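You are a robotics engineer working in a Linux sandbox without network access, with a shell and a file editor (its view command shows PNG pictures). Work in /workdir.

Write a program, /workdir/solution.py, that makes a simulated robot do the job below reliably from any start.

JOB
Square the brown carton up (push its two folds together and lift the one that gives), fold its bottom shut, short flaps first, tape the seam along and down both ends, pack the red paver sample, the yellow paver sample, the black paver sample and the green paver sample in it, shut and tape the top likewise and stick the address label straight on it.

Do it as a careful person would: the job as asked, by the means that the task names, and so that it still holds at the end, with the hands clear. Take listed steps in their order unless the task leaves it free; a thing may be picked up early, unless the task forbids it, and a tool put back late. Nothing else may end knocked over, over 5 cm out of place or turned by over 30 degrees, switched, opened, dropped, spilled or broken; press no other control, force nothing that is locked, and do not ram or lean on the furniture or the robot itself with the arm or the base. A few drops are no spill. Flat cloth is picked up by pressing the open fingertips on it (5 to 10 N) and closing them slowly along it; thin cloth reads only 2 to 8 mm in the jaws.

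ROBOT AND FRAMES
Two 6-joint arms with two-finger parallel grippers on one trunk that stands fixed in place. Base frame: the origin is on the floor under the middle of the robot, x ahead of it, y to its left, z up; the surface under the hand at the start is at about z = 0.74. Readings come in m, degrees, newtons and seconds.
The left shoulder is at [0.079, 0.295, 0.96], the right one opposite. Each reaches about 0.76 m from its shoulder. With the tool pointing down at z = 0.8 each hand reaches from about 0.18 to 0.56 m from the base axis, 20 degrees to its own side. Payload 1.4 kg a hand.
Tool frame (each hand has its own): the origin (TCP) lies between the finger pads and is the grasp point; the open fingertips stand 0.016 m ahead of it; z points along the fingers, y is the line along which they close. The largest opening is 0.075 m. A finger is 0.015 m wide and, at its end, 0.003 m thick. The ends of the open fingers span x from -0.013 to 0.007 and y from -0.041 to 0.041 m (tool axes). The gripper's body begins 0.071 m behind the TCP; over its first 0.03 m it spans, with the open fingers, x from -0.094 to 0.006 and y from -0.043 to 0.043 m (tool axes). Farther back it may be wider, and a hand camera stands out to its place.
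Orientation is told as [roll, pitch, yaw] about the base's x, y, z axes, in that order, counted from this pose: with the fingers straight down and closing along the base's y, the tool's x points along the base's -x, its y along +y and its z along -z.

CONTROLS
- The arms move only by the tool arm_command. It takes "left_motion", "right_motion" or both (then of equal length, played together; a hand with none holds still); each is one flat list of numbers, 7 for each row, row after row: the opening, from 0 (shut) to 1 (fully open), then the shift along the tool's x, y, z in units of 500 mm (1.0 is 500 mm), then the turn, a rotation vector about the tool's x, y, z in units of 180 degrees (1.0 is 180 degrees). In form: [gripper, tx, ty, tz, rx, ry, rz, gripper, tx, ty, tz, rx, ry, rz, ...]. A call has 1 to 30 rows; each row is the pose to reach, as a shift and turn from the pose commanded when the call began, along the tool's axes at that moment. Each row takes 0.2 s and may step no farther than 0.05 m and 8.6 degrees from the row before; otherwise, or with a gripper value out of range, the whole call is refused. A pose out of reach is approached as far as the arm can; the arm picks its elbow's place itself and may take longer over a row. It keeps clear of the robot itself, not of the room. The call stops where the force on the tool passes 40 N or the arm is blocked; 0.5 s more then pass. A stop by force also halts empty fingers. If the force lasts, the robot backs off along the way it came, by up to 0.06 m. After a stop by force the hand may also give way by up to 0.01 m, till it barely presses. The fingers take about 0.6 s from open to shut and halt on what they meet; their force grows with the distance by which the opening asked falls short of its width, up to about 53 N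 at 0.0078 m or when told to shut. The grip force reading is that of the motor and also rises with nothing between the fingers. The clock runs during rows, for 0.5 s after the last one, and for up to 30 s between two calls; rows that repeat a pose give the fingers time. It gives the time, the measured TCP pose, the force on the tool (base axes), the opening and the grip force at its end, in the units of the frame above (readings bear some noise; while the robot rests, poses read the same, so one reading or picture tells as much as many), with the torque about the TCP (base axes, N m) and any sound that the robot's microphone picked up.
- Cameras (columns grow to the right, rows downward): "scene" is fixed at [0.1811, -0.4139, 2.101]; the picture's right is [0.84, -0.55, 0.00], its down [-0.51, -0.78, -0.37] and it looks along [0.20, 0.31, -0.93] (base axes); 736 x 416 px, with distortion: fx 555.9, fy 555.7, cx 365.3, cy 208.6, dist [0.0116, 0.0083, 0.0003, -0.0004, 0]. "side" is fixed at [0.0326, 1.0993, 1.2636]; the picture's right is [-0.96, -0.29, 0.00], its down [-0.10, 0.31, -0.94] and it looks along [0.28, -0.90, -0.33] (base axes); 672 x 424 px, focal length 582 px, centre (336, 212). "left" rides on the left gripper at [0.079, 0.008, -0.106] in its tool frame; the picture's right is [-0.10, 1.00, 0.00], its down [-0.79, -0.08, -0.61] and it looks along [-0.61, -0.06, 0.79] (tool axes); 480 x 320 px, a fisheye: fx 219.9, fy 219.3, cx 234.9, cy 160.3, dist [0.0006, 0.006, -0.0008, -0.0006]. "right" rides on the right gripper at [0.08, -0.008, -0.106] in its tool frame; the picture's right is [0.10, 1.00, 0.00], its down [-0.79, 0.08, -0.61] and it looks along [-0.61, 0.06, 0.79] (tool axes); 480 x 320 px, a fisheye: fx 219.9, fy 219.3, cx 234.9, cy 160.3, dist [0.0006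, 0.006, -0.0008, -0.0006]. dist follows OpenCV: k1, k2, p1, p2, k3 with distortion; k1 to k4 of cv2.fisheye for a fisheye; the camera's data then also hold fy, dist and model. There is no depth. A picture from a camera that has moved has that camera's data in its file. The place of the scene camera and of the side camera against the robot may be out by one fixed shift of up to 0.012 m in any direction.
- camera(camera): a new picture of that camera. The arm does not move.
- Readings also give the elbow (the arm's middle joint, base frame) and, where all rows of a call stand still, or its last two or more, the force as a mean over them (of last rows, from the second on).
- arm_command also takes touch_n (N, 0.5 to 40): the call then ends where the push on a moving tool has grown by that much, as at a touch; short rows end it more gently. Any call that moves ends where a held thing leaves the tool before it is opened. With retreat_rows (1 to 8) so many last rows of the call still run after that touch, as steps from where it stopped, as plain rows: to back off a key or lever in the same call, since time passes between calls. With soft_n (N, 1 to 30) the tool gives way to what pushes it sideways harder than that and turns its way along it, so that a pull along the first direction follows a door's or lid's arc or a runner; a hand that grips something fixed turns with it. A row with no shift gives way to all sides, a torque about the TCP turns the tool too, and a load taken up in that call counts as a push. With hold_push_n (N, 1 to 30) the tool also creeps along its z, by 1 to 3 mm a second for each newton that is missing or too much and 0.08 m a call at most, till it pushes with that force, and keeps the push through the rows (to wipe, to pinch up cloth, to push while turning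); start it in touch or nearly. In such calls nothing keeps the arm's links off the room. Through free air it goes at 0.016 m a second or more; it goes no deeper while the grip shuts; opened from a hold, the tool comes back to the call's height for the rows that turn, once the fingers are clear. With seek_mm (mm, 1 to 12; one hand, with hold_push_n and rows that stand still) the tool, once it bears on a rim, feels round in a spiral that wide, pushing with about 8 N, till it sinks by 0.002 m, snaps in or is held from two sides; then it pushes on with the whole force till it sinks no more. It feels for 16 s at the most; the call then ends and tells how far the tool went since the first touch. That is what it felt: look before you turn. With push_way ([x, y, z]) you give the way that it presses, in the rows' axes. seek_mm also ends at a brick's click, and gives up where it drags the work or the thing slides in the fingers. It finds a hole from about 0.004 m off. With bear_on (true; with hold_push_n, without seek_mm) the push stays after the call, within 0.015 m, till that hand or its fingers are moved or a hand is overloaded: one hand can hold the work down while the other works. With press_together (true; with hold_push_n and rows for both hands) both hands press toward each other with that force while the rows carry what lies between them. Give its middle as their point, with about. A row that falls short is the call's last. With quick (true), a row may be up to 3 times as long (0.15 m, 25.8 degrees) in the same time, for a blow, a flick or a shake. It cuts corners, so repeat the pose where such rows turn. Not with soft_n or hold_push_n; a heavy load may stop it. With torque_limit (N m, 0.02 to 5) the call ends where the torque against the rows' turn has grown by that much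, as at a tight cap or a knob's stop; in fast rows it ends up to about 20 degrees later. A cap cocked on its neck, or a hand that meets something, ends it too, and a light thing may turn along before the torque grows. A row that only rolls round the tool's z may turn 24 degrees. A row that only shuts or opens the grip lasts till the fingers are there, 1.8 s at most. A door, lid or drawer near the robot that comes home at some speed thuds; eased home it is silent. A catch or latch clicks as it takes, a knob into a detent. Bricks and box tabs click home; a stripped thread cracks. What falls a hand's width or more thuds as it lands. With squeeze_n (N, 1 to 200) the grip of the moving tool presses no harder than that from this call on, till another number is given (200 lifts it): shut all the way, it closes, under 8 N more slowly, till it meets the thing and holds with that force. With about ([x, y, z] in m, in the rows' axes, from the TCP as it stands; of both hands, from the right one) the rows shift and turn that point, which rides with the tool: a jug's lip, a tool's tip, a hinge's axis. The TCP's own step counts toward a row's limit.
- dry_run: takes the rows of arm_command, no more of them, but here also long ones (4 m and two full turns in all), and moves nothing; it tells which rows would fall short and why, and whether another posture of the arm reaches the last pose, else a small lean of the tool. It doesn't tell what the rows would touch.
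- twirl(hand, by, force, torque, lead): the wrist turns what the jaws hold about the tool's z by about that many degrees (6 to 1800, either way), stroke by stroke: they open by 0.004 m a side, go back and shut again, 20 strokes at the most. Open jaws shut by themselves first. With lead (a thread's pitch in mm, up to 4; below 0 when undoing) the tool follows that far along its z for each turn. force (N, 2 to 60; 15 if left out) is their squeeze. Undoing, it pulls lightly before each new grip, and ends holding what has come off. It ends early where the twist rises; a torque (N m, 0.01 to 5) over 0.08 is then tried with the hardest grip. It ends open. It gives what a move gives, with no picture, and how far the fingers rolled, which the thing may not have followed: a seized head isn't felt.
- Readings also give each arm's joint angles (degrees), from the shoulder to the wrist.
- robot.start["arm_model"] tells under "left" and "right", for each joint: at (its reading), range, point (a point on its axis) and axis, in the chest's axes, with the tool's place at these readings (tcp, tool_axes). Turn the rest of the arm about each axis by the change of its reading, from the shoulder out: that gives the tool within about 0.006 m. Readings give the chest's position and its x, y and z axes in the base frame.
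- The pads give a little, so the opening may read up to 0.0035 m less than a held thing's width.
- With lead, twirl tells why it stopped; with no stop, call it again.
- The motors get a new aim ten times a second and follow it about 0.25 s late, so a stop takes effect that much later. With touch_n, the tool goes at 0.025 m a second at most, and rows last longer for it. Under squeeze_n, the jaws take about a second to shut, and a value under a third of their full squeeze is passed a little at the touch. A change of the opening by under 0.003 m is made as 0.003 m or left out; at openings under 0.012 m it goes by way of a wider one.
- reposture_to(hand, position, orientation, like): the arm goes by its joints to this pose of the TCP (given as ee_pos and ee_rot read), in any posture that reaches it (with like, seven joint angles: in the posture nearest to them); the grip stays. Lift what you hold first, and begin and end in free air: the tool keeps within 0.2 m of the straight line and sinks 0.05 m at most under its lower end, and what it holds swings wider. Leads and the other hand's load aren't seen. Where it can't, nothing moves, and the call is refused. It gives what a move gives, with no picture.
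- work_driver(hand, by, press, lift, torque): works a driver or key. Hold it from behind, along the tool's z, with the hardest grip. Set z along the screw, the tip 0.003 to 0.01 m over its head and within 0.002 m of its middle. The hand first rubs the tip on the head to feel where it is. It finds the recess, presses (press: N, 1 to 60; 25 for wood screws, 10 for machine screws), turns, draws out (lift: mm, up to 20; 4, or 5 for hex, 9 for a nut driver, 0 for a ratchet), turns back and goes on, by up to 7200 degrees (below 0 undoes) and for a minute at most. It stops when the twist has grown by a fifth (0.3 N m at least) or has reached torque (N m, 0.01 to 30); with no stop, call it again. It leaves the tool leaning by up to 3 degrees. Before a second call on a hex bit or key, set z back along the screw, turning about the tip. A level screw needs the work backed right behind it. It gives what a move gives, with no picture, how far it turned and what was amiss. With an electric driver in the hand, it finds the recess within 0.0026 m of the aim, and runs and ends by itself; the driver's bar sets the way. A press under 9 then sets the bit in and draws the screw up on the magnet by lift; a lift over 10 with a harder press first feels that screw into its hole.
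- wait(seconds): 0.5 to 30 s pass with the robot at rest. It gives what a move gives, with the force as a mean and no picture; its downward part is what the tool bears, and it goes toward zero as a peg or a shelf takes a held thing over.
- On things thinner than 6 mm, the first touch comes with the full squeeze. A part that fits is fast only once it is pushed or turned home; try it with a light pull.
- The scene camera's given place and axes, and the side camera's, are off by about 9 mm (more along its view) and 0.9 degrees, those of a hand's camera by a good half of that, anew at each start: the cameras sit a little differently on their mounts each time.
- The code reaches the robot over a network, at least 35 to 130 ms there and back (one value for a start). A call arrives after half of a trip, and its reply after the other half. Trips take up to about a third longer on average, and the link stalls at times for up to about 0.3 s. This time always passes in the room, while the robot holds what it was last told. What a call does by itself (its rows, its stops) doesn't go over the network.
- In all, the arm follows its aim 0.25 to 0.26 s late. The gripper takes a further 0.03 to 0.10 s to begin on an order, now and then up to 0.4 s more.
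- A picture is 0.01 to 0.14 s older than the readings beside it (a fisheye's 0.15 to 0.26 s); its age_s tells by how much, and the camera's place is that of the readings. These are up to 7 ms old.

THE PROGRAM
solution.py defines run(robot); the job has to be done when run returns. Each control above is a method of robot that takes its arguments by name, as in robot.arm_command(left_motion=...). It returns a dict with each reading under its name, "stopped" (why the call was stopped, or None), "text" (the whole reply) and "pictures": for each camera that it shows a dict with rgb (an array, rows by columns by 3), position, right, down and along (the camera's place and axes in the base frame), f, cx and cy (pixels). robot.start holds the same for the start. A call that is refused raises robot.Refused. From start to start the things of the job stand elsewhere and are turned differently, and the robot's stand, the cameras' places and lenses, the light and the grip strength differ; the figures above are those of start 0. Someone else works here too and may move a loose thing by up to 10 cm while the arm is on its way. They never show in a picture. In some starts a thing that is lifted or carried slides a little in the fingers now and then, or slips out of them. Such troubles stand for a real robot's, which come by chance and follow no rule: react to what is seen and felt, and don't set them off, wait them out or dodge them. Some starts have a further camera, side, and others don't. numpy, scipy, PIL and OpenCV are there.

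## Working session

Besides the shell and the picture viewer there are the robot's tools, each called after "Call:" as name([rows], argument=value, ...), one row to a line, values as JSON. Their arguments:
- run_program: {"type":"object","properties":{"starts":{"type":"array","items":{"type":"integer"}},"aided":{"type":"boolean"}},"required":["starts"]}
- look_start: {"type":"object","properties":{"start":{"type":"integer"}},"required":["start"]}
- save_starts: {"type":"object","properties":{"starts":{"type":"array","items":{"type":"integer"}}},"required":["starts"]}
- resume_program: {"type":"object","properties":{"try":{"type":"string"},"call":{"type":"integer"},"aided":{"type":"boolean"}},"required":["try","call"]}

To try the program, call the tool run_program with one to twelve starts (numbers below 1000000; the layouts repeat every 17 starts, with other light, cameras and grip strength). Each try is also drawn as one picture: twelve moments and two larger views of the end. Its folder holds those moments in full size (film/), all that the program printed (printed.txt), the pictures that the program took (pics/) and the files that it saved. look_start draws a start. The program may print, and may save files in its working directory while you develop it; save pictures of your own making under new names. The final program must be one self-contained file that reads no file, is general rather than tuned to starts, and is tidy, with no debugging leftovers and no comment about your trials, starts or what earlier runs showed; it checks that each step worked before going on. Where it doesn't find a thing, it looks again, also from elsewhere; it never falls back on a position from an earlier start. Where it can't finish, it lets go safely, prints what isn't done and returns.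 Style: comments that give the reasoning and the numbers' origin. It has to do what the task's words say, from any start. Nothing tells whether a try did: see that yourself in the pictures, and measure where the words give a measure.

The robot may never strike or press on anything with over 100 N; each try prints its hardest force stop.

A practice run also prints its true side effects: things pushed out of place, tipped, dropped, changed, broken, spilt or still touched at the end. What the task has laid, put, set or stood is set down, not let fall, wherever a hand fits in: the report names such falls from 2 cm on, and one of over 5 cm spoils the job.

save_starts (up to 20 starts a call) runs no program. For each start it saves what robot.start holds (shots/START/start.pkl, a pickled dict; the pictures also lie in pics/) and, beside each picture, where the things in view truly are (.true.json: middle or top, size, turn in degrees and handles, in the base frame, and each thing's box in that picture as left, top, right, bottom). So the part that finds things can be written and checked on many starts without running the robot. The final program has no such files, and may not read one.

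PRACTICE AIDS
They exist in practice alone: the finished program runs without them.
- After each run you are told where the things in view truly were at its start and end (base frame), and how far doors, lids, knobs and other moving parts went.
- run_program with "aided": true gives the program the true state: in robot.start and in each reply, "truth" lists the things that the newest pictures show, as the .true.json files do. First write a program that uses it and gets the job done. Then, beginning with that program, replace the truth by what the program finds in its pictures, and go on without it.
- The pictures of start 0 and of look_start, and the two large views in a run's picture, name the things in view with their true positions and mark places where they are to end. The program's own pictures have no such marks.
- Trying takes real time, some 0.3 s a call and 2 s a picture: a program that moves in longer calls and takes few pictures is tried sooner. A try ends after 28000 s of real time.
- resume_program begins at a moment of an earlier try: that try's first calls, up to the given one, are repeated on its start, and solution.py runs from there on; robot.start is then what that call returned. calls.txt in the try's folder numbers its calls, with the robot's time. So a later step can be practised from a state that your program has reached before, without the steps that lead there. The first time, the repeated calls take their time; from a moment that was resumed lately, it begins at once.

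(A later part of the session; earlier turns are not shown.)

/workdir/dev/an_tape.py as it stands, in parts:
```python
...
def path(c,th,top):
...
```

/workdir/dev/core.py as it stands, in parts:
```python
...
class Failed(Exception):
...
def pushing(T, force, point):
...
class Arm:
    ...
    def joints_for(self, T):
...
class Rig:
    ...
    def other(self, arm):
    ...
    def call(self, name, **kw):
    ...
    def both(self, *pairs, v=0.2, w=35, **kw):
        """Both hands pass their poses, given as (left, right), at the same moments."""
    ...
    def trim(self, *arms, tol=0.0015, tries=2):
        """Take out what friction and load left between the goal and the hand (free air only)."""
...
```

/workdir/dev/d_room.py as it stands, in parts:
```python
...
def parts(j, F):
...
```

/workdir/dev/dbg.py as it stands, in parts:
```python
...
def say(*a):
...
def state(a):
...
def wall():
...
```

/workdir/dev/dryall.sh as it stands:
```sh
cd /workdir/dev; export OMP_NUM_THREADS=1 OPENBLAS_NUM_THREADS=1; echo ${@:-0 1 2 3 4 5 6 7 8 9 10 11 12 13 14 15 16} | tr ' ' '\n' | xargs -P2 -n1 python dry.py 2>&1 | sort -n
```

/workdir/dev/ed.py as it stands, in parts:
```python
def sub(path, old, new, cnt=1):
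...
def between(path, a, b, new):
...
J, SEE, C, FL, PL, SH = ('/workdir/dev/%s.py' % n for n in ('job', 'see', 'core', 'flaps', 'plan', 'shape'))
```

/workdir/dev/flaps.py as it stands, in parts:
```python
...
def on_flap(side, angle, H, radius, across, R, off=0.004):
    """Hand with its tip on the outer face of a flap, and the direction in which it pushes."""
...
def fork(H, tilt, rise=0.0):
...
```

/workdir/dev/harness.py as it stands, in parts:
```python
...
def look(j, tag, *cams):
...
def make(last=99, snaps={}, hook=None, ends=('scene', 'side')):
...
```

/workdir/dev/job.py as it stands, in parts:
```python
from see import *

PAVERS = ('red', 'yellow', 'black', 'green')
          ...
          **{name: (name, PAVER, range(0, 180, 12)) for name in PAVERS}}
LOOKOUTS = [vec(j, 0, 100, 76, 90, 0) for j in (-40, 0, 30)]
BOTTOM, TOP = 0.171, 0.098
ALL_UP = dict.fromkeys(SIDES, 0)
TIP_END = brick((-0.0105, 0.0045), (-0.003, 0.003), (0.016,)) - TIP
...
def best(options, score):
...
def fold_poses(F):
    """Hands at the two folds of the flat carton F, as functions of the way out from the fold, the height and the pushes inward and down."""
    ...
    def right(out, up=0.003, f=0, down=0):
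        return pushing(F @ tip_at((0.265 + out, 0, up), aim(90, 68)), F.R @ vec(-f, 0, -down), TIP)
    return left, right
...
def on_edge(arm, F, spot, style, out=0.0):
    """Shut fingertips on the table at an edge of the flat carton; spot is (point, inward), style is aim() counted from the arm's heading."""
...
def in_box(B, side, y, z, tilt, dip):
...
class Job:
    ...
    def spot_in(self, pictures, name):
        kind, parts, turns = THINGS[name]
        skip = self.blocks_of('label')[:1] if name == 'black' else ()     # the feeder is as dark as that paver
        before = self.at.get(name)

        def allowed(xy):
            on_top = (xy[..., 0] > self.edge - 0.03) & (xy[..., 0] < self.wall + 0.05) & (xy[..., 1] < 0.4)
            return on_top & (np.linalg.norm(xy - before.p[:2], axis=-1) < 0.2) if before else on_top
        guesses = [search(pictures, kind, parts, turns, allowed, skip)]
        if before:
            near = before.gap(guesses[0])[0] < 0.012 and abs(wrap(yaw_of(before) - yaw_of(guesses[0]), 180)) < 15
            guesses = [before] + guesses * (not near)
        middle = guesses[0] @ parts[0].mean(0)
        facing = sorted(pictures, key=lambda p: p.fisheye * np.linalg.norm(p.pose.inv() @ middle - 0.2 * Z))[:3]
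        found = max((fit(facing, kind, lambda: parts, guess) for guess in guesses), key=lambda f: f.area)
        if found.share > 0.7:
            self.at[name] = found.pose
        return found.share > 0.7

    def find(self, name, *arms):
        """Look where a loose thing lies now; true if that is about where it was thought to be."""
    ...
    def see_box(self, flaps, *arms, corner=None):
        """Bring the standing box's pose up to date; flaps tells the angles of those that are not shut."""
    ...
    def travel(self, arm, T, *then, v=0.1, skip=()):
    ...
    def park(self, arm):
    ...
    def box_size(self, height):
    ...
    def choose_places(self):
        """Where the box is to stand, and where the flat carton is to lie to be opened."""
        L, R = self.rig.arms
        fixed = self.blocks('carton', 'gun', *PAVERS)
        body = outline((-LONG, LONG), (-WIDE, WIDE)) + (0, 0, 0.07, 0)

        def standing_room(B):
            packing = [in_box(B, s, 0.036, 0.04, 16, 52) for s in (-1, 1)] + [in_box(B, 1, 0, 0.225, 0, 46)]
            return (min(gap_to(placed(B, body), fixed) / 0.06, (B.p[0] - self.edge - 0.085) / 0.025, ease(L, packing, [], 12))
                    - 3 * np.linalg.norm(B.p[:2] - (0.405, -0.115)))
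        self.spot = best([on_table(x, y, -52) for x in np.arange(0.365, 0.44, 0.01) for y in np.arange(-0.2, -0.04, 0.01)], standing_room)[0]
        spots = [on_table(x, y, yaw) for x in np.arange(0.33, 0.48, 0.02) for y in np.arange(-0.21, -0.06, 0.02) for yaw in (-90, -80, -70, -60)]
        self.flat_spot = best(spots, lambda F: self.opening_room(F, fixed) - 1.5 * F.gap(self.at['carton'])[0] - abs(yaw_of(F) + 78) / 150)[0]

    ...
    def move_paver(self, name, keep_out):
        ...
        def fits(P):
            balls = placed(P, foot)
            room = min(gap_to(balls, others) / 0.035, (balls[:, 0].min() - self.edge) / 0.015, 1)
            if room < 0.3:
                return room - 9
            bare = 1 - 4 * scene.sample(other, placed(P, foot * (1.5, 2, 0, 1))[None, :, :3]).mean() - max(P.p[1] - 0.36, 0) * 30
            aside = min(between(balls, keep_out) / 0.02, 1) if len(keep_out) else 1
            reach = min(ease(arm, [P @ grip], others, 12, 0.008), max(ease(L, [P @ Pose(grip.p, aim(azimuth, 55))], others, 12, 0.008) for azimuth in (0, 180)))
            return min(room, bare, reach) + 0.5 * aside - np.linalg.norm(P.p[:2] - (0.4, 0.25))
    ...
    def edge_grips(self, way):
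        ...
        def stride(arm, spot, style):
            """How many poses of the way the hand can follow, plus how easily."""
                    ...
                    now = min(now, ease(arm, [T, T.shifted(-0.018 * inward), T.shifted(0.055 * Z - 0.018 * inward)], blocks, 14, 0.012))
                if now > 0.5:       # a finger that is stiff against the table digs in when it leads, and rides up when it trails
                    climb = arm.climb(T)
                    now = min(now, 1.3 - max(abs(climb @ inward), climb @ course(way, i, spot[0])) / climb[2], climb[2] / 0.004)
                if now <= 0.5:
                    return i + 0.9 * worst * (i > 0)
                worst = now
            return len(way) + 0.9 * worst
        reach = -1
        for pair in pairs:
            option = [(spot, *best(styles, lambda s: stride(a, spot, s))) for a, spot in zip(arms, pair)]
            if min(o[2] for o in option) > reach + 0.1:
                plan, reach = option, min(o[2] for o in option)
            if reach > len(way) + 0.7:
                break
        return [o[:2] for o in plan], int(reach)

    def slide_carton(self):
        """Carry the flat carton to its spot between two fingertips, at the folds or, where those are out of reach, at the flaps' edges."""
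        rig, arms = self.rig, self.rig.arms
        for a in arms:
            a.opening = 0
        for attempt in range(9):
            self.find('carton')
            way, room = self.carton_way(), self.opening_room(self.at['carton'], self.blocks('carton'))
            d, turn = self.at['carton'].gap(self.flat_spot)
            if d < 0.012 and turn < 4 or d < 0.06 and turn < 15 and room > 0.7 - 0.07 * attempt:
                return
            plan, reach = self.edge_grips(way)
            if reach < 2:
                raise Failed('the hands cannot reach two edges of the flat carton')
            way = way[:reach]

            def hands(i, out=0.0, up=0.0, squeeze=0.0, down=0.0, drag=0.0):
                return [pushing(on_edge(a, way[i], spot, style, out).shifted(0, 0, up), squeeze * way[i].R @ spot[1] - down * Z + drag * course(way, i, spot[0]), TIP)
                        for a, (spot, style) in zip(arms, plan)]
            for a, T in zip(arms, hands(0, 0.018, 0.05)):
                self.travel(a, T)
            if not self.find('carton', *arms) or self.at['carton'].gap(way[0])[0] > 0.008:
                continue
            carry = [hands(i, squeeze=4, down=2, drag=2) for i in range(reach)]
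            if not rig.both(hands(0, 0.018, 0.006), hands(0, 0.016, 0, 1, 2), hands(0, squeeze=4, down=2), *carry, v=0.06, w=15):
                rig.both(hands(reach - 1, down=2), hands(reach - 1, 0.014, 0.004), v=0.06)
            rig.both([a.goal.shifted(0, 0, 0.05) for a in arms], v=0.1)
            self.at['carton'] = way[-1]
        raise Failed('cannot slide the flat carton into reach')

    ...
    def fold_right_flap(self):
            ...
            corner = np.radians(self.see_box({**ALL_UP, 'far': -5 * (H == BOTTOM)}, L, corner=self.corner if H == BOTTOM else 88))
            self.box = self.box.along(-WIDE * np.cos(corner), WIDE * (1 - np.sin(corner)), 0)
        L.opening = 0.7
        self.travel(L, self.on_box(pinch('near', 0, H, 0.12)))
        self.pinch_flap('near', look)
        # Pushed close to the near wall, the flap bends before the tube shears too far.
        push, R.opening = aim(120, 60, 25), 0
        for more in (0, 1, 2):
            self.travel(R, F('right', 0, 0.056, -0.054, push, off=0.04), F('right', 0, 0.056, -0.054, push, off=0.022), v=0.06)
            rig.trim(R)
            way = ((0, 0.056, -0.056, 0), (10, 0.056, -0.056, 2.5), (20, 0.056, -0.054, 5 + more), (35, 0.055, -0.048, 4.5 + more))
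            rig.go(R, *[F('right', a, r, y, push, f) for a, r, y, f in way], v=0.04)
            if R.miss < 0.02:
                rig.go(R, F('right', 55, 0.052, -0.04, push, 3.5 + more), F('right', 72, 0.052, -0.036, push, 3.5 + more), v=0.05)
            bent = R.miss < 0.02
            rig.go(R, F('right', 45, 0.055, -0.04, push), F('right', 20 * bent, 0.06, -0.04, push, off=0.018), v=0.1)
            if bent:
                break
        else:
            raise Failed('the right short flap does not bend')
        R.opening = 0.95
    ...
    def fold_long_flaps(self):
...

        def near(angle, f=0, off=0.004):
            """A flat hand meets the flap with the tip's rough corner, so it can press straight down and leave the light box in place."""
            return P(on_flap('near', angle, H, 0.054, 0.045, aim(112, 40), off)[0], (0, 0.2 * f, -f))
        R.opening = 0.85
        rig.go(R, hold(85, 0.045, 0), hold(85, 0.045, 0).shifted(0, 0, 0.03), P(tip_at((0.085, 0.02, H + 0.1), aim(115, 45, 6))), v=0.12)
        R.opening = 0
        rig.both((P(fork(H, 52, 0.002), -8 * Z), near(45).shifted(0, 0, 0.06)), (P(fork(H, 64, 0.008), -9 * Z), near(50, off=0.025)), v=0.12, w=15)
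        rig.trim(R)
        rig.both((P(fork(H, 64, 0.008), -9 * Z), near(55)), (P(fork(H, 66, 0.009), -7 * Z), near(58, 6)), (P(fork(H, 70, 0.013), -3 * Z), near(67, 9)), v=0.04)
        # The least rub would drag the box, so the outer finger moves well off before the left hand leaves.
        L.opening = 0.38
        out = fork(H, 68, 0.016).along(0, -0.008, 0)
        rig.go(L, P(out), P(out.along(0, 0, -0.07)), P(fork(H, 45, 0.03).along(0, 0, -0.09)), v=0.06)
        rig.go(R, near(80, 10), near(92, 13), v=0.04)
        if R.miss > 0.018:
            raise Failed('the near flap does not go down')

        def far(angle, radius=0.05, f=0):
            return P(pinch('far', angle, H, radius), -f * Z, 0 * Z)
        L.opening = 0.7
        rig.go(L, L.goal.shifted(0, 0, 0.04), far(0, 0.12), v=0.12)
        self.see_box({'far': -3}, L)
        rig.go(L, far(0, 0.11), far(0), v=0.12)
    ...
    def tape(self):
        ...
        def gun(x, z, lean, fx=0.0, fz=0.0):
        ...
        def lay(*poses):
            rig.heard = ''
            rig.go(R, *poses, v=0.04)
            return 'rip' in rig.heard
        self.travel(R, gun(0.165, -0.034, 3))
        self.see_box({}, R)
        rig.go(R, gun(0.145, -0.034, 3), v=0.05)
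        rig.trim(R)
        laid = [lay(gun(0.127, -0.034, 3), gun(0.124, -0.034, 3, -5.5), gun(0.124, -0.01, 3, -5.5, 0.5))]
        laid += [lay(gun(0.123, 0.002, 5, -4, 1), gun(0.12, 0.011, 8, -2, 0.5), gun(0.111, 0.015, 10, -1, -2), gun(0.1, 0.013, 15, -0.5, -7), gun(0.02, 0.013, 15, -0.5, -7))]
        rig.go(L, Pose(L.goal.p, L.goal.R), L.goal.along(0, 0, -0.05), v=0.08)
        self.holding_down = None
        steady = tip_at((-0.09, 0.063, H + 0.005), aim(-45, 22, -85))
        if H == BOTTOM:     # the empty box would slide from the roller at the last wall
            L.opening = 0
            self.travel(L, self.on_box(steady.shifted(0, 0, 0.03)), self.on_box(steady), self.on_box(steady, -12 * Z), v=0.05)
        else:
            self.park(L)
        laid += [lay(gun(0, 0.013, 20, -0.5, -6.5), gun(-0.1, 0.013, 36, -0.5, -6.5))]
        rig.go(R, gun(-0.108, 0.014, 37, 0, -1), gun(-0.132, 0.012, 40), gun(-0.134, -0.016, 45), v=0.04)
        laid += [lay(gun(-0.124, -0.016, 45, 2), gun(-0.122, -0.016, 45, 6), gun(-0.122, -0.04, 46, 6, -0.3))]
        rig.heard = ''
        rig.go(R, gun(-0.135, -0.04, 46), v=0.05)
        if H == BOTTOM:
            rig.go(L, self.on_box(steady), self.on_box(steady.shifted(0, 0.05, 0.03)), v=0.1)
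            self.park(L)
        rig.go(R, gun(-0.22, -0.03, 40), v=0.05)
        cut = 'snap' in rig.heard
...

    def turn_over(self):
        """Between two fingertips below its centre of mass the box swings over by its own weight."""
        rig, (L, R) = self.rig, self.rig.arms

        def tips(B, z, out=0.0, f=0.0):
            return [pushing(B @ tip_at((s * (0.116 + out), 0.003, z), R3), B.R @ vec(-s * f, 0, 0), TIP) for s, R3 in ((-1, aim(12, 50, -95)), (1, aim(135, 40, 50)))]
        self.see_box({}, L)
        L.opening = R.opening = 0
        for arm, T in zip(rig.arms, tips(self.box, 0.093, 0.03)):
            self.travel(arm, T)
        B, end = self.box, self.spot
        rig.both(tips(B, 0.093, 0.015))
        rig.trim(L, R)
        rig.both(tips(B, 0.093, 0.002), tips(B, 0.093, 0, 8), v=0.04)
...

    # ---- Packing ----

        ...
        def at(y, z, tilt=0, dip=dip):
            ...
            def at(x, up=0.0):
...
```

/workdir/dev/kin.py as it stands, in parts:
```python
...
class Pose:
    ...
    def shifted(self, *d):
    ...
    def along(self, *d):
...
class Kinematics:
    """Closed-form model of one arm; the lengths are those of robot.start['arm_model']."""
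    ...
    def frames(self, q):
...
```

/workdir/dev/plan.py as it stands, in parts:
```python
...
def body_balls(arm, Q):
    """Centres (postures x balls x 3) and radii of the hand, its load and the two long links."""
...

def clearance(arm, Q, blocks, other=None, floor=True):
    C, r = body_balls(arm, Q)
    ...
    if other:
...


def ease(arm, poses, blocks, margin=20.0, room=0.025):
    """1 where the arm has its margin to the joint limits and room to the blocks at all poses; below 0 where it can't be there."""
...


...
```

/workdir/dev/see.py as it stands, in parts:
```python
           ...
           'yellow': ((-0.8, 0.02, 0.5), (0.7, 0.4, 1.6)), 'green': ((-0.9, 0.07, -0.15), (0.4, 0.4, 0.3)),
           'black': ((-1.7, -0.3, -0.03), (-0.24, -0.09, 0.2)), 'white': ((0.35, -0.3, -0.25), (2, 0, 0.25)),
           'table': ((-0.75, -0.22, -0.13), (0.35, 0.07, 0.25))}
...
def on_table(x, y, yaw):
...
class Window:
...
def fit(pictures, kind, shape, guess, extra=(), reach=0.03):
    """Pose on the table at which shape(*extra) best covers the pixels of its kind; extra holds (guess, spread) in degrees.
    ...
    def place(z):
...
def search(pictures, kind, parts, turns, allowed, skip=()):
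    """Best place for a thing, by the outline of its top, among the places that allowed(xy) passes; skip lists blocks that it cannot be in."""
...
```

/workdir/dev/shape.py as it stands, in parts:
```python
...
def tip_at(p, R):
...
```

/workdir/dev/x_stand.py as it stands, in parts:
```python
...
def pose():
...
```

```bash
cd /workdir/dev; cat > an_guard2.py <<'E'
import re, glob, pickle
from job import *
K = {s: Kinematics(s) for s in ('left', 'right')}
t = np.linspace(0, 1, 12)[:, None]
rows = []
for f in sorted(glob.glob('/workdir/runs/*/trace.txt')):
    for l in open(f):
        if 'arm_command' not in l[:20]: continue
        try: Q = {s: np.array(eval(re.search(s + r'_joint angles: (\[.*?\])', l).group(1)))[[0, 1, 3, 4, 5, 6]] for s in K}
        except Exception: continue
        pts = {}
        for s in K:
            T, P, A = K[s].frames(Q[s]); p = [P[1], P[2], P[3], P[4], T @ vec(-0.044, 0, -0.08), T.p]
            pts[s] = np.array([a + t * (b - a) for a, b in zip(p, p[1:])])
        D = np.linalg.norm(pts['left'][:, None, :, None] - pts['right'][None, :, None], axis=-1).min((2, 3))
        F = [np.linalg.norm(eval(re.search(s + r'_ft_force: (\[.*?\])', l).group(1))) for s in K]
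        rows.append(('would meet the other' in l, f.split('/')[-2], l.split()[0], D, F))
np.set_printoptions(linewidth=200)
for r in rows:
    if r[0]: print(r[1:3], np.round(r[4]), ' | '.join(' '.join('%3d' % (1000 * x) for x in row[1:]) for row in r[3][1:]), ' upper', int(1000 * min(r[3][0].min(), r[3][:, 0].min())))
ok = np.array([r[3] for r in rows if not r[0]]); print('min ok'); print((ok.min(0) * 1000).round().astype(int))
E
python an_guard2.py
```

```text
('020_start9', '51') [3. 2.] 184 164 163 180 | 184 163 154 153 | 220 175 152 142 | 281 220 164 142  upper 330
('020_start9', '79') [1. 7.] 152 153 187 270 | 141 139 146 219 | 141 135 135 180 | 172 138 138 180  upper 276
('069_start40', '286') [13.  9.] 264 197 143 127 | 366 311 225 154 | 394 349 267 177 | 385 346 271 180  upper 163
('075_start51', '82') [11.  5.] 177 214 259 335 | 166 186 224 289 | 166 186 224 280 | 200 210 233 252  upper 205
('075_start53', '101') [3. 7.] 172 307 331 387 | 169 286 300 343 | 173 286 297 322 | 212 294 291 278  upper 128
('075_start54', '85') [4. 7.]  91 203 246 297 | 105 215 253 286 | 168 242 265 286 | 253 307 313 285  upper 92
('075_start56', '209') [11. 12.] 250 182 134 133 | 420 378 294 220 | 422 385 308 221 | 391 361 295 211  upper 134
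('075_start56', '210') [11.  5.] 248 180 133 133 | 418 376 292 219 | 417 382 305 219 | 385 357 293 209  upper 133
('075_start56', '211') [11.  8.] 245 177 131 130 | 416 375 291 217 | 413 380 304 217 | 380 355 291 207  upper 131
('075_start58', '199') [10. 19.] 252 185 148 148 | 399 351 267 203 | 413 368 288 205 | 384 345 276 193  upper 151
('075_start58', '200') [10.  7.] 252 185 149 149 | 399 351 267 204 | 412 368 288 205 | 384 345 276 193  upper 152
('075_start58', '201') [10.  9.] 252 185 149 149 | 399 351 267 204 | 412 368 288 206 | 384 345 276 193  upper 152
('075_start58', '202') [10.  9.] 252 185 149 149 | 399 351 267 204 | 412 368 288 206 | 384 345 276 193  upper 152
('075_start60', '176') [11.  7.] 241 187 135 135 | 409 375 289 220 | 408 377 295 208 | 369 344 272 185  upper 130
('075_start62', '176') [11. 15.] 253 187 148 148 | 404 357 272 206 | 417 375 296 211 | 391 354 286 202  upper 149
('075_start62', '178') [11.  9.] 234 184 135 135 | 396 362 276 207 | 403 372 290 202 | 372 347 276 189  upper 128
min ok
[[323 224 164 139 139]
 [143 148 148 144 133]
 [142 142 138 141 154]
 [150 143 134 122 101]
 [188 151 130 112  45]]
```

```bash
cd /workdir/dev; cp job.py job_v2.py; cat ed.py; cat > e1.py <<'E'
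from ed import *
sub(SEE, "'black': ((-1.7, -0.3, -0.03)", "'black': ((-1.7, -0.3, -0.07)")
# arm guard
between(PL, "def clearance(", "def ease(", '''def apart(arm, Q, other, P):
    """Room between the arms in postures Q and P (one, or as many), beyond what the robot's own guard insists on."""
    (C, r), (D, s) = body_balls(arm, Q), body_balls(other, P)
    r, s = (np.r_[x[:-12] + 0.01, [0.072] * 12] for x in (r, s))
    d2 = (C * C).sum(-1)[..., None] + (D * D).sum(-1)[:, None] - 2 * C @ D.transpose(0, 2, 1)
    return (np.sqrt(np.maximum(d2, 0)) - s - r[:, None]).min((1, 2))


def clearance(arm, Q, blocks, other=None, floor=True):
    C, r = body_balls(arm, Q)
    gap = C[..., 2] - TABLE + (0 if floor else 0.05 * (r < 0.01) + 0.01)
    for T, half in blocks:
        d = np.abs((C - T.p) @ T.R) - half
        gap = np.minimum(gap, np.linalg.norm(np.maximum(d, 0), axis=-1) + np.minimum(d.max(-1), 0))
    gap = (gap - r).min(-1)
    return np.minimum(gap, apart(arm, Q, other, other.q)) if other else gap


''')
between(J, "        guesses = [search(pictures, kind, parts, turns, allowed, skip)]", "        if found.share > 0.7:", '''
        def fitted(guess):
            middle = guess @ parts[0].mean(0)
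            facing = sorted(pictures, key=lambda p: p.fisheye * np.linalg.norm(p.pose.inv() @ middle - 0.2 * Z))[:3]
            return fit(facing, kind, lambda: parts, guess)
        fits = [fitted(before)] if before else []
        if not fits or fits[0].share < 0.88:
            fits.append(fitted(search(pictures, kind, parts, turns, allowed, skip)))
        found = max(fits, key=lambda f: f.area)
''')
sub(J, "LOOKOUTS = [vec(j, 0, 100, 76, 90, 0) for j in (-40, 0, 30)]", "LOOKOUTS = [vec(j, 0, 100, 76, 90, 0) for j in (-10, 30, -40)]")
sub(J, "- 3 * np.linalg.norm(B.p[:2] - (0.405, -0.115)))", "- 3 * np.linalg.norm(B.p[:2] - (0.395, -0.15)))")
sub(J, "on_table(x, y, -52) for x in np.arange(0.365, 0.44, 0.01) for y in np.arange(-0.2, -0.04, 0.01)", "on_table(x, y, -55) for x in np.arange(0.365, 0.43, 0.01) for y in np.arange(-0.18, -0.12, 0.01)")
sub(J, "(B.p[0] - self.edge - 0.085) / 0.025", "(B.p[0] - self.edge - 0.075) / 0.025")
sub(J, "max(P.p[1] - 0.36, 0) * 30", "max(P.p[1] - 0.32, 0) * 20")
# two hands at the flat carton
between(J, "        reach = -1\n        for pair in pairs:", "    def slide_carton", '''
        def joint_stride(spots, two):
            Q = [np.array([a.joints_for(on_edge(a, F, spot, style)) for F in way[:int(min(o[0] for o in two))]]).reshape(-1, 6) for a, spot, (_, style) in zip(arms, spots, two)]
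            close = np.nonzero(apart(arms[0], Q[0], arms[1], Q[1]) < 0.03)[0]
            return close[0] if len(close) else min(o[0] for o in two)
        reach = -1
        for spots in pairs:
            options = [sorted(((stride(a, spot, s), s) for s in styles), reverse=True)[:10] for a, spot in zip(arms, spots)]
            two, score = best(list(product(*options)), lambda two: joint_stride(spots, two))
            if score > reach + 0.1:
                plan, reach = [(spot, o[1]) for spot, o in zip(spots, two)], score
            if reach > len(way) + 0.7:
                break
        return plan, int(reach)

''')
sub(J, "from see import *", "from see import *\nfrom itertools import product")
sub(J, "tip_at((0.265 + out, 0, up), aim(90, 68))", "tip_at((0.265 + out, 0, up), rot(Y, LEAN) @ aim(90, 68))")
sub(J, "BOTTOM, TOP = 0.171, 0.098", "BOTTOM, TOP = 0.171, 0.098\nLEAN = 22")
# right flap
between(J, "            self.travel(R, F('right', 0, 0.056, -0.054, push, off=0.04)", "            if R.miss < 0.02:", '''            y = -0.05 + 0.009 * more      # the skewed flap shoves the tip toward the near flap's edge, where it may catch
            self.travel(R, F('right', 0, 0.058, y, push, off=0.04), F('right', 0, 0.058, y, push, off=0.022), v=0.06)
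            rig.trim(R)
            rig.go(R, *[F('right', a, 0.057, y, push, f) for a, f in ((0, 0), (10, 2.5), (20, 5 + more), (35, 4.5 + more))], v=0.04)
''')
# near flap
between(J, "        def near(angle, f=0, off=0.004):", "        if R.miss > 0.018:", '''        def near(angle, f=0, off=0.004):
            """A flat hand meets the flap with the tip's rough corner, so it can press nearly straight down and leave the light box in place."""
            return P(on_flap('near', angle, H, 0.054, 0.045, aim(112, 40), off)[0], (0, (0.15 + (90 - angle) / 250) * f, -f))
        R.opening = 0.85
        rig.go(R, hold(85, 0.045, 0), hold(85, 0.045, 0).shifted(0, 0, 0.03), P(tip_at((0.085, 0.02, H + 0.1), aim(115, 45, 6))), v=0.12)
        R.opening = 0
        rig.both((P(fork(H, 52, 0.002), -8 * Z), near(45).shifted(0, 0, 0.06)), (P(fork(H, 64, 0.008), -9 * Z), near(50, off=0.025)), v=0.12, w=15)
        rig.trim(R)
        rig.both((P(fork(H, 64, 0.008), -9 * Z), near(55)), (P(fork(H, 62, 0.008), -6 * Z), near(56, 5)), (P(fork(H, 57, 0.01), -2 * Z), near(57, 7.5)), v=0.04)
        # The least rub would drag the box. So the jaws open and go out toward the flap's edge, where there is room under it, before they leave.
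        L.opening = 0.4
        out = fork(H, 54, 0.045).along(0, -0.003, 0)
        rig.go(L, P(fork(H, 55, 0.02).along(0, -0.005, 0)), P(out), v=0.05)
        rig.go(L, P(out.along(0, 0, -0.06)), P(fork(H, 40, 0.05).along(0, 0, -0.08)), v=0.08)
        rig.go(R, near(68, 8.5), near(80, 10), near(92, 13), v=0.04)
''')
# tape over the first rim
between(J, "        laid = [lay(gun(0.127, -0.034, 3)", "        rig.go(L, Pose(L.goal.p, L.goal.R)", '''        laid = [lay(gun(0.127, -0.034, 3), gun(0.124, -0.034, 3, -5.5), gun(0.124, -0.006, 3, -5.5, 1))]
        rig.go(R, gun(0.127, 0.002, 4, -1, 1), gun(0.128, 0.028, 8), v=0.05)      # well clear of the rim, at which the roller could jam
        rig.trim(R, tol=0.005)
        laid += [lay(gun(0.102, 0.026, 15), gun(0.102, 0.013, 15), gun(0.102, 0.013, 15, 0, -7), gun(0.02, 0.013, 15, -0.5, -7))]
''')
sub(J, "gun(-0.108, 0.014, 37, 0, -1), gun(-0.132, 0.012, 40)", "gun(-0.106, 0.016, 37, 0, -1), gun(-0.134, 0.016, 40)")
between(J, "    def turn_over(self):", "    # ---- Packing", '''    def swing_over(self):
        """Between two fingertips below and beside its centre of mass (0.11 m up), the box swings over by its own weight."""
        rig, (L, R) = self.rig, self.rig.arms

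        def tips(B, y, z, out=0.0, f=0.0):      # a tip touches with its corner, 0.008 m nearer than its middle
            return [pushing(B @ tip_at((s * (0.116 + out), y + 0.008, z), R3), B.R @ vec(-s * f, 0, 0), TIP) for s, R3 in ((-1, aim(12, 50, -95)), (1, aim(135, 40, 50)))]
        L.opening = R.opening = 0
        B, end, y, z = self.box, self.spot, -0.017, 0.087
        for arm, T in zip(rig.arms, tips(B, y, z, 0.03)):
            self.travel(arm, T)
        rig.both(tips(B, y, z, 0.015))
        rig.trim(L, R)
        rig.both(tips(B, y, z, 0.002), tips(B, y, z, 0, 8), v=0.04)
        rig.both(tips(B, y, 0.158, 0, 8), v=0.04)
        rig.call('wait', seconds=1.5)
        # It hangs some 35 degrees short of upright, so it is rolled flat over the edge that lands first.
        rig.both(tips(end, -0.06, 0.155, 0, 8), v=0.06, w=15)
        rig.both(*[tips(end, y, z, 0, 8) for y, z in ((-0.06, 0.116), (-0.03, 0.112), (0, 0.096), (0.017, 0.078))], v=0.04)
        rig.both(tips(end, 0.017, 0.08), tips(end, 0.017, 0.082, 0.03), v=0.05)
        self.box = end
        self.box_size(TOP + FLAP)
        self.park(R)

    def turn_over(self):
        rig, L = self.rig, self.rig.left
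        self.see_box({}, L)
        for _ in range(3):
            self.swing_over()
            self.travel(L, in_box(self.box, 1, 0, 0.23, 0, 52))
            self.see_box({}, L)
            # Either way up the box has the same outline, so a fingertip feels whether it is open.
            rig.go(L, in_box(self.box, 1, 0, 0.16, 0, 52), v=0.08)
            upright = L.miss < 0.012
            rig.go(L, in_box(self.box, 1, 0, 0.23, 0, 52))
            if upright:
                self.H = TOP
                return
        raise Failed('the carton does not turn over')

''')
E
python e1.py; bash dryall.sh 2>&1 | tail -40
```

```text
def sub(path, old, new, cnt=1):
    s = open(path).read()
    assert s.count(old) >= 1, (path, old[:70])
    open(path, 'w').write(s.replace(old, new) if cnt == 0 else s.replace(old, new, cnt))
def between(path, a, b, new):
    s = open(path).read(); i = s.index(a); j = s.index(b, i)
    open(path, 'w').write(s[:i] + new + s[j:])
J, SEE, C, FL, PL, SH = ('/workdir/dev/%s.py' % n for n in ('job', 'see', 'core', 'flaps', 'plan', 'shape'))
0 (0.39 -0.14 -55) (0.45 -0.17 -80) (0.54 -0.54 40) t 340 cpu 20 puts 3 nudges 0 slides 5 fold_long_flaps:697fix=3 fold_long_flaps:700fix=3 FAILED turn the carton upright ['turn_over:826', 'travel:187']: the left hand cannot reach its place
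1 (0.39 -0.14 -55) (0.43 -0.21 -80) (0.53 -0.61 25) t 315 cpu 13 puts 2 nudges 0 slides 5 fold_long_flaps:697fix=3 fold_long_flaps:700fix=3 FAILED turn the carton upright ['turn_over:826', 'travel:187']: the left hand cannot reach its place
2 (0.39 -0.14 -55) (0.45 -0.17 -80) (0.54 -0.54 40) t 341 cpu 13 puts 3 nudges 0 slides 5 fold_long_flaps:697fix=3 fold_long_flaps:700fix=3 FAILED turn the carton upright ['turn_over:826', 'travel:187']: the left hand cannot reach its place
3 (0.39 -0.14 -55) (0.45 -0.19 -80) (0.50 -0.58 25) t 55 cpu 14 puts 1 nudges 0 slides 10  FAILED square the carton up ['square_up:561', 'pop:516', 'slide_carton:485']: the hands cannot reach two edges of the flat carton
4 (0.39 -0.14 -55) (0.45 -0.09 -70) (0.42 -0.45 55) t 336 cpu 16 puts 3 nudges 0 slides 5 fold_long_flaps:697fix=3 fold_long_flaps:700fix=3 FAILED turn the carton upright ['turn_over:826', 'travel:187']: the left hand cannot reach its place
5 (0.39 -0.14 -55) (0.45 -0.11 -80) (0.42 -0.45 55) t 348 cpu 21 puts 4 nudges 0 slides 5 put:298fix=-10 put:296fix=-16 put:300fix=-20 make_room:410fix=3 fold_long_flaps:697fix=3 fold_long_flaps:700fix=3 FAILED turn the carton upright ['turn_over:826', 'travel:187']: the left hand cannot reach its place
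6 (0.42 -0.13 -55) (0.47 -0.15 -80) (0.54 -0.54 40) t 312 cpu 12 puts 2 nudges 0 slides 5  FAILED turn the carton upright ['turn_over:826', 'travel:187']: the left hand cannot reach its place
7 (0.39 -0.14 -55) (0.45 -0.13 -80) (0.48 -0.52 40) t 330 cpu 16 puts 3 nudges 0 slides 5 fold_long_flaps:697fix=3 fold_long_flaps:700fix=3 FAILED turn the carton upright ['turn_over:826', 'travel:187']: the left hand cannot reach its place
8 (0.41 -0.13 -55) (0.47 -0.09 -80) (0.57 -0.45 55) t 348 cpu 16 puts 4 nudges 0 slides 5  FAILED turn the carton upright ['turn_over:826', 'travel:187']: the left hand cannot reach its place
9 (0.39 -0.14 -55) (0.45 -0.09 -70) (0.42 -0.45 55) t 309 cpu 13 puts 2 nudges 0 slides 5 slide_carton:496l=9 slide_carton:497l=9 fold_long_flaps:697fix=3 fold_long_flaps:700fix=3 FAILED turn the carton upright ['turn_over:826', 'travel:187']: the left hand cannot reach its place
10 (0.39 -0.14 -55) (0.43 -0.21 -70) (0.44 -0.61 25) t 84 cpu 9 puts 1 nudges 0 slides 10 pop:519r=0 pop:529r=1 FAILED square the carton up ['square_up:561', 'pop:534']: the right hand cannot reach (0.5156 -0.4686 0.8817 | 23.5 -20.3 11.4)
11 (0.39 -0.14 -55) (0.47 -0.13 -80) (0.45 -0.48 55) t 309 cpu 12 puts 2 nudges 0 slides 5 fold_long_flaps:697fix=3 fold_long_flaps:700fix=3 FAILED turn the carton upright ['turn_over:826', 'travel:187']: the left hand cannot reach its place
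12 (0.42 -0.13 -55) (0.47 -0.09 -80) (0.57 -0.45 55) t 350 cpu 16 puts 4 nudges 0 slides 5  FAILED turn the carton upright ['turn_over:826', 'travel:187']: the left hand cannot reach its place
13 (0.39 -0.14 -55) (0.45 -0.09 -70) (0.42 -0.45 55) t 355 cpu 20 puts 4 nudges 0 slides 5 slide_carton:496l=9 slide_carton:497l=9 fold_long_flaps:697fix=3 fold_long_flaps:700fix=3 FAILED turn the carton upright ['turn_over:826', 'travel:187']: the left hand cannot reach its place
14 (0.41 -0.13 -55) (0.47 -0.19 -80) (0.59 -0.61 25) t 378 cpu 18 puts 4 nudges 4 slides 5 pop:534r=9 FAILED turn the carton upright ['turn_over:826', 'travel:187']: the left hand cannot reach its place
15 (0.39 -0.14 -55) (0.43 -0.21 -70) (0.47 -0.61 25) t 139 cpu 27 puts 3 nudges 0 slides 10 take:271fix=7 slide_carton:492gap=-15 pop:519r=0 pop:529r=1 FAILED square the carton up ['square_up:561', 'pop:534']: the right hand cannot reach (0.5156 -0.4686 0.8817 | 23.5 -20.3 11.4)
16 (0.39 -0.14 -55) (0.43 -0.21 -70) (0.53 -0.61 25) t 121 cpu 19 puts 3 nudges 0 slides 5 pop:519r=0 pop:529r=1 FAILED square the carton up ['square_up:561', 'pop:534']: the right hand cannot reach (0.5156 -0.4686 0.8817 | 23.5 -20.3 11.4)
```

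```bash
cd /workdir; cat dev/xh.py; grep checkpoint runs/075_start52/log.txt runs/075_start57/log.txt runs/075_start60/log.txt; cat > solution.py <<'E'
import sys; sys.path.insert(0, '/workdir/dev')
import harness, job
from harness import *
job.LEAN = 0
def hook(j):
    rig, (L, R) = j.rig, j.rig.arms
    for force in (20, 17, 14):
        j.slide_carton()
        left, right = fold_poses(j.at['carton'])
        j.travel(L, left(0.02, 0.06)); j.travel(R, right(0.02, 0.06)); j.find('carton', L, R)
        left, right = fold_poses(j.at['carton'])
        rig.both((left(0.02, 0.004), right(0.02, 0.006)), (left(0.012, down=4), right(0.012, down=2)), (left(0, f=2, down=6), right(0, down=2)),
                 (left(0, f=3, down=10), right(0, f=4, down=2)), v=0.05)
        force = 34 - force
        rig.both((left(0, f=6, down=11), right(0, 0.018, 8)), (left(0, f=force, down=13), right(0, 0.018, force)), v=0.04)
        look(j, 'x', 'scene'); say(force, wall(), state(L), state(R))
        for h in (0.026, 0.034, 0.042, 0.05):
            rig.go(R, right(0, h, force), v=0.04)
            look(j, 'x', 'scene'); say(force, h, wall(), state(L), state(R))
            if wall()[0] > 12: return
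        rig.both((left(0, f=3, down=8), right(0, 0.01, 4)), (left(0.02, 0.004), right(0.02, 0.006)), (left(0.02, 0.06), right(0.02, 0.06)), v=0.05)
run = harness.make(last=1, hook=hook)
E
```

```text
"""experiment helpers"""
from plan import *
from dbg import *
def body():
    a, b = (thing('brown carton ' + k) for k in ('left wall', 'right wall'))
    if not (a and b): return None
    a, b = a['centre'], b['centre']; d = np.subtract(b, a); c = (np.add(a, b)) / 2
    return Pose((c[0], c[1], 0.74), rot(Z, np.degrees(np.arctan2(d[1], d[0]))))
def bs():
    b = body()
    return b and '(%.3f %.3f %.0f)' % (b.p[0], b.p[1], np.degrees(np.arctan2(b.R[1, 0], b.R[0, 0])))
def arc(B, H, n, a, R3, r=0.05, w=0.0, off=0.005, f=0.0):
    d = 0.11 if n % 180 == 0 else 0.075
    P = Pose(R=rot(Z, n)) @ Pose((d, 0, H), rot(Y, -a))
    return pushing(B @ tip_at(P @ vec(off, w, r), R3), B.R @ P.R @ vec(-f, 0, 0), TIP)
def rel(B, a):
    return f"{a.side[0]} tip{(B.inv() @ (a.at @ TIP) * 1000).round()} err{(B.R.T @ (a.at.p - a.goal.p) * 1000).round()} F{(B.R.T @ a.force).round()}"
def flap(n, a, H):
    d = 0.11 if n % 180 == 0 else 0.075
    return Pose(R=rot(Z, n)) @ Pose((d, 0, H), rot(Y, -a)) @ Pose(R=rot(Z, -n))
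GRIP_B = Pose((-0.178, 0.033, -0.004), rot(Y, -20) @ rot(Z, 180) @ DOWN)
GUN_UP = np.column_stack([-Z, X, -Y])
def gun_at(B, x, z, lean, fx=0, fz=0, y=0, grip=GRIP_B):
    return pushing(B @ Pose((x, y, z), rot(Y, -lean) @ GUN_UP) @ grip, B.R @ vec(fx, 0, fz), grip.inv().p)
def gun_rel(B, R, grip=GRIP_B):
    G = B.inv() @ R.at @ grip.inv(); w = np.degrees(rotvec(G.R @ GUN_UP.T))
    return f"roller{(G.p * 1000).round()} lean {-w[1]:.0f} roll {w[0]:.0f} yaw {w[2]:.0f} F{(B.R.T @ R.force).round()}"
def extra():
    return [{k: v for k, v in t.items() if k != 'box'} for t in S['truth'] or [] if 'tape' in t['name'] or 'strip' in t['name']]
runs/075_start52/log.txt:[33|63] checkpoint 01 call 33 real 183
runs/075_start52/log.txt:[74|124] checkpoint 02 call 74 real 335
runs/075_start52/log.txt:[225|342] checkpoint crash call 225 real 873
runs/075_start57/log.txt:[33|66] checkpoint 01 call 33 real 184
runs/075_start57/log.txt:[54|96] checkpoint 02 call 54 real 261
runs/075_start57/log.txt:[152|279] checkpoint 03 call 152 real 686
runs/075_start57/log.txt:[160|297] checkpoint 04 call 160 real 722
runs/075_start57/log.txt:[187|341] checkpoint crash call 187 real 861
runs/075_start60/log.txt:[33|66] checkpoint 01 call 33 real 179
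runs/075_start60/log.txt:[52|95] checkpoint 02 call 52 real 255
runs/075_start60/log.txt:[85|171] checkpoint 03 call 85 real 435
runs/075_start60/log.txt:[94|192] checkpoint 04 call 94 real 483
runs/075_start60/log.txt:[124|245] checkpoint 05 call 124 real 622
runs/075_start60/log.txt:[151|302] checkpoint 06 call 151 real 779
runs/075_start60/log.txt:[192|400] checkpoint 07 call 192 real 1078
runs/075_start60/log.txt:[211|443] checkpoint 08 call 211 real 1168
runs/075_start60/log.txt:[235|488] checkpoint 09 call 235 real 1268
runs/075_start60/log.txt:[253|512] checkpoint crash call 253 real 1333
```

Call:
resume_program(try="075_start52", call=74, aided=true)

```text
start 52: the program ran to its end; ended at 288 s after 122 calls; force stops 1, the hardest at 40 N; side effects: sample carton is still touched; sample carton right is still touched; picture: runs/076_start52/film.png
truly, at the start (base frame, m): brown carton middle [0.46, -0.175, 0.742], turned -90.0 degrees; paver sample middle [0.415, 0.079, 0.757], turned 72.0 degrees; brown carton inside top [0.418, -0.175, 0.818], turned -90.0 degrees; paver sample middle [0.339, 0.185, 0.757], turned -156.0 degrees; paver sample middle [0.434, 0.185, 0.757], turned 142.0 degrees; paver sample middle [0.539, 0.182, 0.757], turned -102.0 degrees; address label middle [0.58, 0.07, 0.815], turned -90.0 degrees; brown carton left bottom flap middle [0.378, -0.14, 0.748], turned to 0.0 degrees (shut 90.0, open 0.0); brown carton front bottom flap middle [0.374, -0.175, 0.742], turned to 0.0 degrees (shut 90.0, open 0.0); brown carton left wall middle [0.46, -0.14, 0.748], turned to 2.0 degrees (shut 90.0, open 0.0); brown carton back bottom flap middle [0.374, -0.325, 0.751], turned to 0.0 degrees (shut 90.0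, open 0.0); brown carton right bottom flap middle [0.378, -0.36, 0.744], turned to -0.0 degrees (shut 90.0, open 0.0); brown carton left top flap middle [0.542, -0.14, 0.748], turned to 0.0 degrees (shut 90.0, open 0.0); brown carton back wall middle [0.46, -0.325, 0.751], turned to 178.0 degrees (shut 90.0, open 0.0); brown carton front top flap middle [0.546, -0.175, 0.742], turned to 0.0 degrees (shut 90.0, open 0.0)
truly, at the end (base frame, m): brown carton middle [0.432, -0.12, 0.742], turned -74.0 degrees; paver sample middle [0.402, 0.296, 0.757], turned 91.0 degrees; brown carton inside top [0.391, -0.131, 0.818], turned -74.0 degrees; paver sample middle [0.339, 0.185, 0.757], turned -156.0 degrees; paver sample middle [0.434, 0.185, 0.757], turned 142.0 degrees; paver sample middle [0.539, 0.182, 0.757], turned -102.0 degrees; address label middle [0.58, 0.07, 0.815], turned -90.0 degrees; brown carton right wall middle [0.481, -0.297, 0.758], turned to 12.8 degrees (shut 90.0, open 0.0); brown carton left wall middle [0.422, -0.084, 0.762], turned to 12.8 degrees (shut 90.0, open 0.0); brown carton right bottom flap middle [0.402, -0.319, 0.758], turned to 0.1 degrees (shut 90.0, open 0.0); brown carton back wall middle [0.471, -0.261, 0.779], turned to 167.2 degrees (shut 90.0, open 0.0); brown carton left bottom flap middle [0.342, -0.106, 0.762], turned to 0.0 degrees (shut 90.0, open 0.0); brown carton left top flap middle [0.501, -0.062, 0.762], turned to 0.0 degrees (shut 90.0, open 0.0); brown carton back bottom flap middle [0.388, -0.284, 0.779], turned to 0.0 degrees (shut 90.0, open 0.0); brown carton back top flap middle [0.554, -0.238, 0.779], turned to 0.0 degrees (shut 90.0, open 0.0); brown carton front bottom flap middle [0.349, -0.143,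 0.742], turned to 0.2 degrees (shut 90.0, open 0.0)
truly, parts that move: brown carton left bottom flap turns from 90 (shut) to 0 (open) degrees: 0 at the start, 0 to 0 on the way, 0 at the end; brown carton front bottom flap turns from 90 (shut) to 0 (open) degrees: 0 at the start, 0 to 0.2 on the way, 0.2 at the end; brown carton left wall turns from 90 (shut) to 0 (open) degrees: 2 at the start, 2 to 12.8 on the way, 12.8 at the end; brown carton back bottom flap turns from 90 (shut) to 0 (open) degrees: 0 at the start, 0 to 0 on the way, 0 at the end; brown carton right bottom flap turns from 90 (shut) to 0 (open) degrees: -0 at the start, -0 to 0.1 on the way, 0.1 at the end; brown carton left top flap turns from 90 (shut) to 0 (open) degrees: 0 at the start, 0 to 0 on the way, 0 at the end; brown carton back wall turns from 90 (shut) to 0 (open) degrees: 178 at the start, 167.2 to 178 on the way, 167.2 at the end; brown carton front top flap turns from 90 (shut) to 0 (open) degrees: 0 at the start, 0 to 0 on the way, 0 at the end
^^^^^^^^^^
  File "/workdir/dev/harness.py", line 83, in run
    print('done to', i)
                     ^
UnboundLocalError: cannot access local variable 'i' where it is not associated with a value
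```

```bash
cd /workdir; grep -v "SEE\|ODD" runs/076_start52/log.txt | sed 's/  */ /g; s/\[ /[/g' | grep -v " snap " | cut -c1-260 | tail -42
```

```text
[150|229] ? l e[-5 7 2] F[-7 18 15] w0.0 r e[-14 20 -12] F[7 -13 0] w0.0 
[151|229] 17 0.042 (2.0, ([0.441, -0.132, 0.75], -74.0, 4)) l at(0.3935 -0.0212 0.7538 | -36.9 0.8 17.9) err[-5.2 7.1 1.8] 1.4d F[-7. 18. 15.] w0.0 r at(0.5021 -0.3777 0.7816 | 6.1 -19.9 17.9) err[-13.6 20.2 -12.2] 6.4d F[7. -13. 0.] w0.0
[152|230] ? l e[-5 7 2] F[-8 18 15] w0.0 r e[-14 20 -11] F[7 -14 0] w0.0 
[153|230] 17 0.05 (2.0, ([0.441, -0.132, 0.752], -74.0, 5)) l at(0.3938 -0.0216 0.7536 | -37.0 0.7 17.9) err[-5. 6.7 1.5] 1.3d F[-8. 18. 15.] w0.0 r at(0.5017 -0.3775 0.7912 | 6.0 -20.0 18.0) err[-14. 20.4 -10.6] 6.2d F[7. -14. 0.] w0.0
[154|234] ? l e[-5 2 -5] F[0 0 -2] w0.0 r e[-5 1 -14] F[3 -1 -2] w0.0 
[156|238] slide_carton:492 l e[-5 3 -1] F[-2 1 1] w0.0 
[157|241] slide_carton:492 r e[-2 0 -2] F[-3 1 1] w0.0 
[161|245] slide_carton:496 l e[2 -9 12] F[-1 1 1] w0.0 r e[-20 20 -1] F[-2 0 4] w0.0 
[162|247] slide_carton:497 l e[0 -3 3] F[1 -1 -1] w0.0 r e[-2 1 3] F[-7 4 1] w0.0 
[163|248] slide_carton:498 l e[-5 1 -5] F[0 -1 -1] w0.0 r e[-4 2 -12] F[4 -2 -1] w0.0 
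[165|252] slide_carton:492 l e[-4 4 -7] F[2 -1 -3] w0.0 
[166|253] slide_carton:492 r e[-5 3 -14] F[-1 0 -2] w0.0 
[170|257] slide_carton:496 l e[4 -10 15] F[0 1 2] w0.0 r e[-21 22 -1] F[-3 1 4] w0.0 
[171|258] slide_carton:497 l e[-1 -2 3] F[0 0 -1] w0.0 r e[-1 1 2] F[-3 2 2] w0.0 
[172|260] slide_carton:498 l e[-6 2 -6] F[0 -1 -3] w0.0 r e[-4 3 -11] F[1 -1 0] w0.0 
[174|265] slide_carton:492 l e[-5 5 -8] F[0 -1 -4] w0.0 
[175|266] slide_carton:492 r e[-4 2 -13] F[2 -1 -2] w0.0 
[179|270] slide_carton:496 l e[3 -11 14] F[-1 1 2] w0.0 r e[-22 24 -1] F[-10 6 5] w0.0 
[180|272] slide_carton:497 l e[0 -3 4] F[0 -1 -1] w0.0 r e[1 -1 1] F[2 -1 1] w0.0 
[181|273] slide_carton:498 l e[-5 1 -4] F[1 -1 -2] w0.0 r e[-3 1 -10] F[4 -2 0] w0.0 
[183|275] ? l e[-1 3 -5] F[3 -1 -2] w0.0 
[184|278] ? r e[-4 -1 -13] F[1 0 -1] w0.0 
[188|282] ? l e[-8 19 0] F[-4 10 18] w0.0 r e[3 -14 1] F[1 -6 6] w0.0 
[189|284] ? l e[-3 7 2] F[-10 22 16] w0.0 r e[-15 19 -12] F[9 -18 -1] w0.0 
[190|284] 20 (2.3, ([0.431, -0.117, 0.742], -74.0, 0)) l at(0.3937 -0.0033 0.7544 | -37.3 0.4 17.1) err[-2.9 6.7 2.4] 0.8d F[-10. 22. 16.] w0.0 r at(0.4919 -0.3622 0.7575 | 6.1 -19.9 17.3) err[-15.1 19.4 -12.3] 6.5d F[9. -18. -1.] w0.0
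[191|286] ? l e[-2 6 2] F[-9 20 14] w0.0 r e[-15 19 -11] F[8 -17 -1] w0.0 
[192|286] 20 0.026 (6.1, ([0.431, -0.117, 0.742], -74.0, 0)) l at(0.3942 -0.0041 0.7543 | -37.5 0.2 17.0) err[-2.3 6. 2.2] 0.6d F[-9. 20. 14.] w0.0 r at(0.4919 -0.3622 0.7672 | 6.1 -19.9 17.3) err[-15.1 19.5 -10.7] 6.5d F[8. -17. -1.] w0.0
[193|287] ? l e[-2 5 2] F[-9 20 15] w0.0 r e[-15 19 -10] F[8 -18 1] w0.0 
[194|287] 20 0.034 (9.3, ([0.432, -0.119, 0.742], -74.0, 0)) l at(0.3950 -0.0050 0.7542 | -37.7 0.0 17.0) err[-1.5 5. 2.1] 0.4d F[-9. 20. 15.] w0.0 r at(0.4923 -0.3624 0.7754 | 6.1 -19.8 17.3) err[-14.7 19.2 -10.5] 6.5d F[8. -18. 1.] w0.0
[195|288] ? l e[-1 4 2] F[-8 20 14] w0.0 r e[-15 19 -9] F[6 -18 0] w0.0 
[196|288] 20 0.042 (12.8, ([0.432, -0.12, 0.742], -74.0, 0)) l at(0.3959 -0.0064 0.7543 | -38.0 -0.3 16.9) err[-0.7 3.7 2.3] 0.5d F[-8. 20. 14.] w0.0 r at(0.4924 -0.3625 0.7844 | 6.2 -19.7 17.2) err[-14.6 19.1 -9.5] 6.5d F[6. -18. -0.] w0.0
[196|288] Traceback (most recent call last):
 File "/workdir/dev/dbg.py", line 51, in run
 try: f(Spy(robot))
 ~^^^^^^^^^^^^
 File "/workdir/dev/harness.py", line 83, in run
 print('done to', i)
 ^
UnboundLocalError: cannot access local variable 'i' where it is not associated with a value

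[196|288] checkpoint crash call 196 real 577
[196|288] end real 577
```

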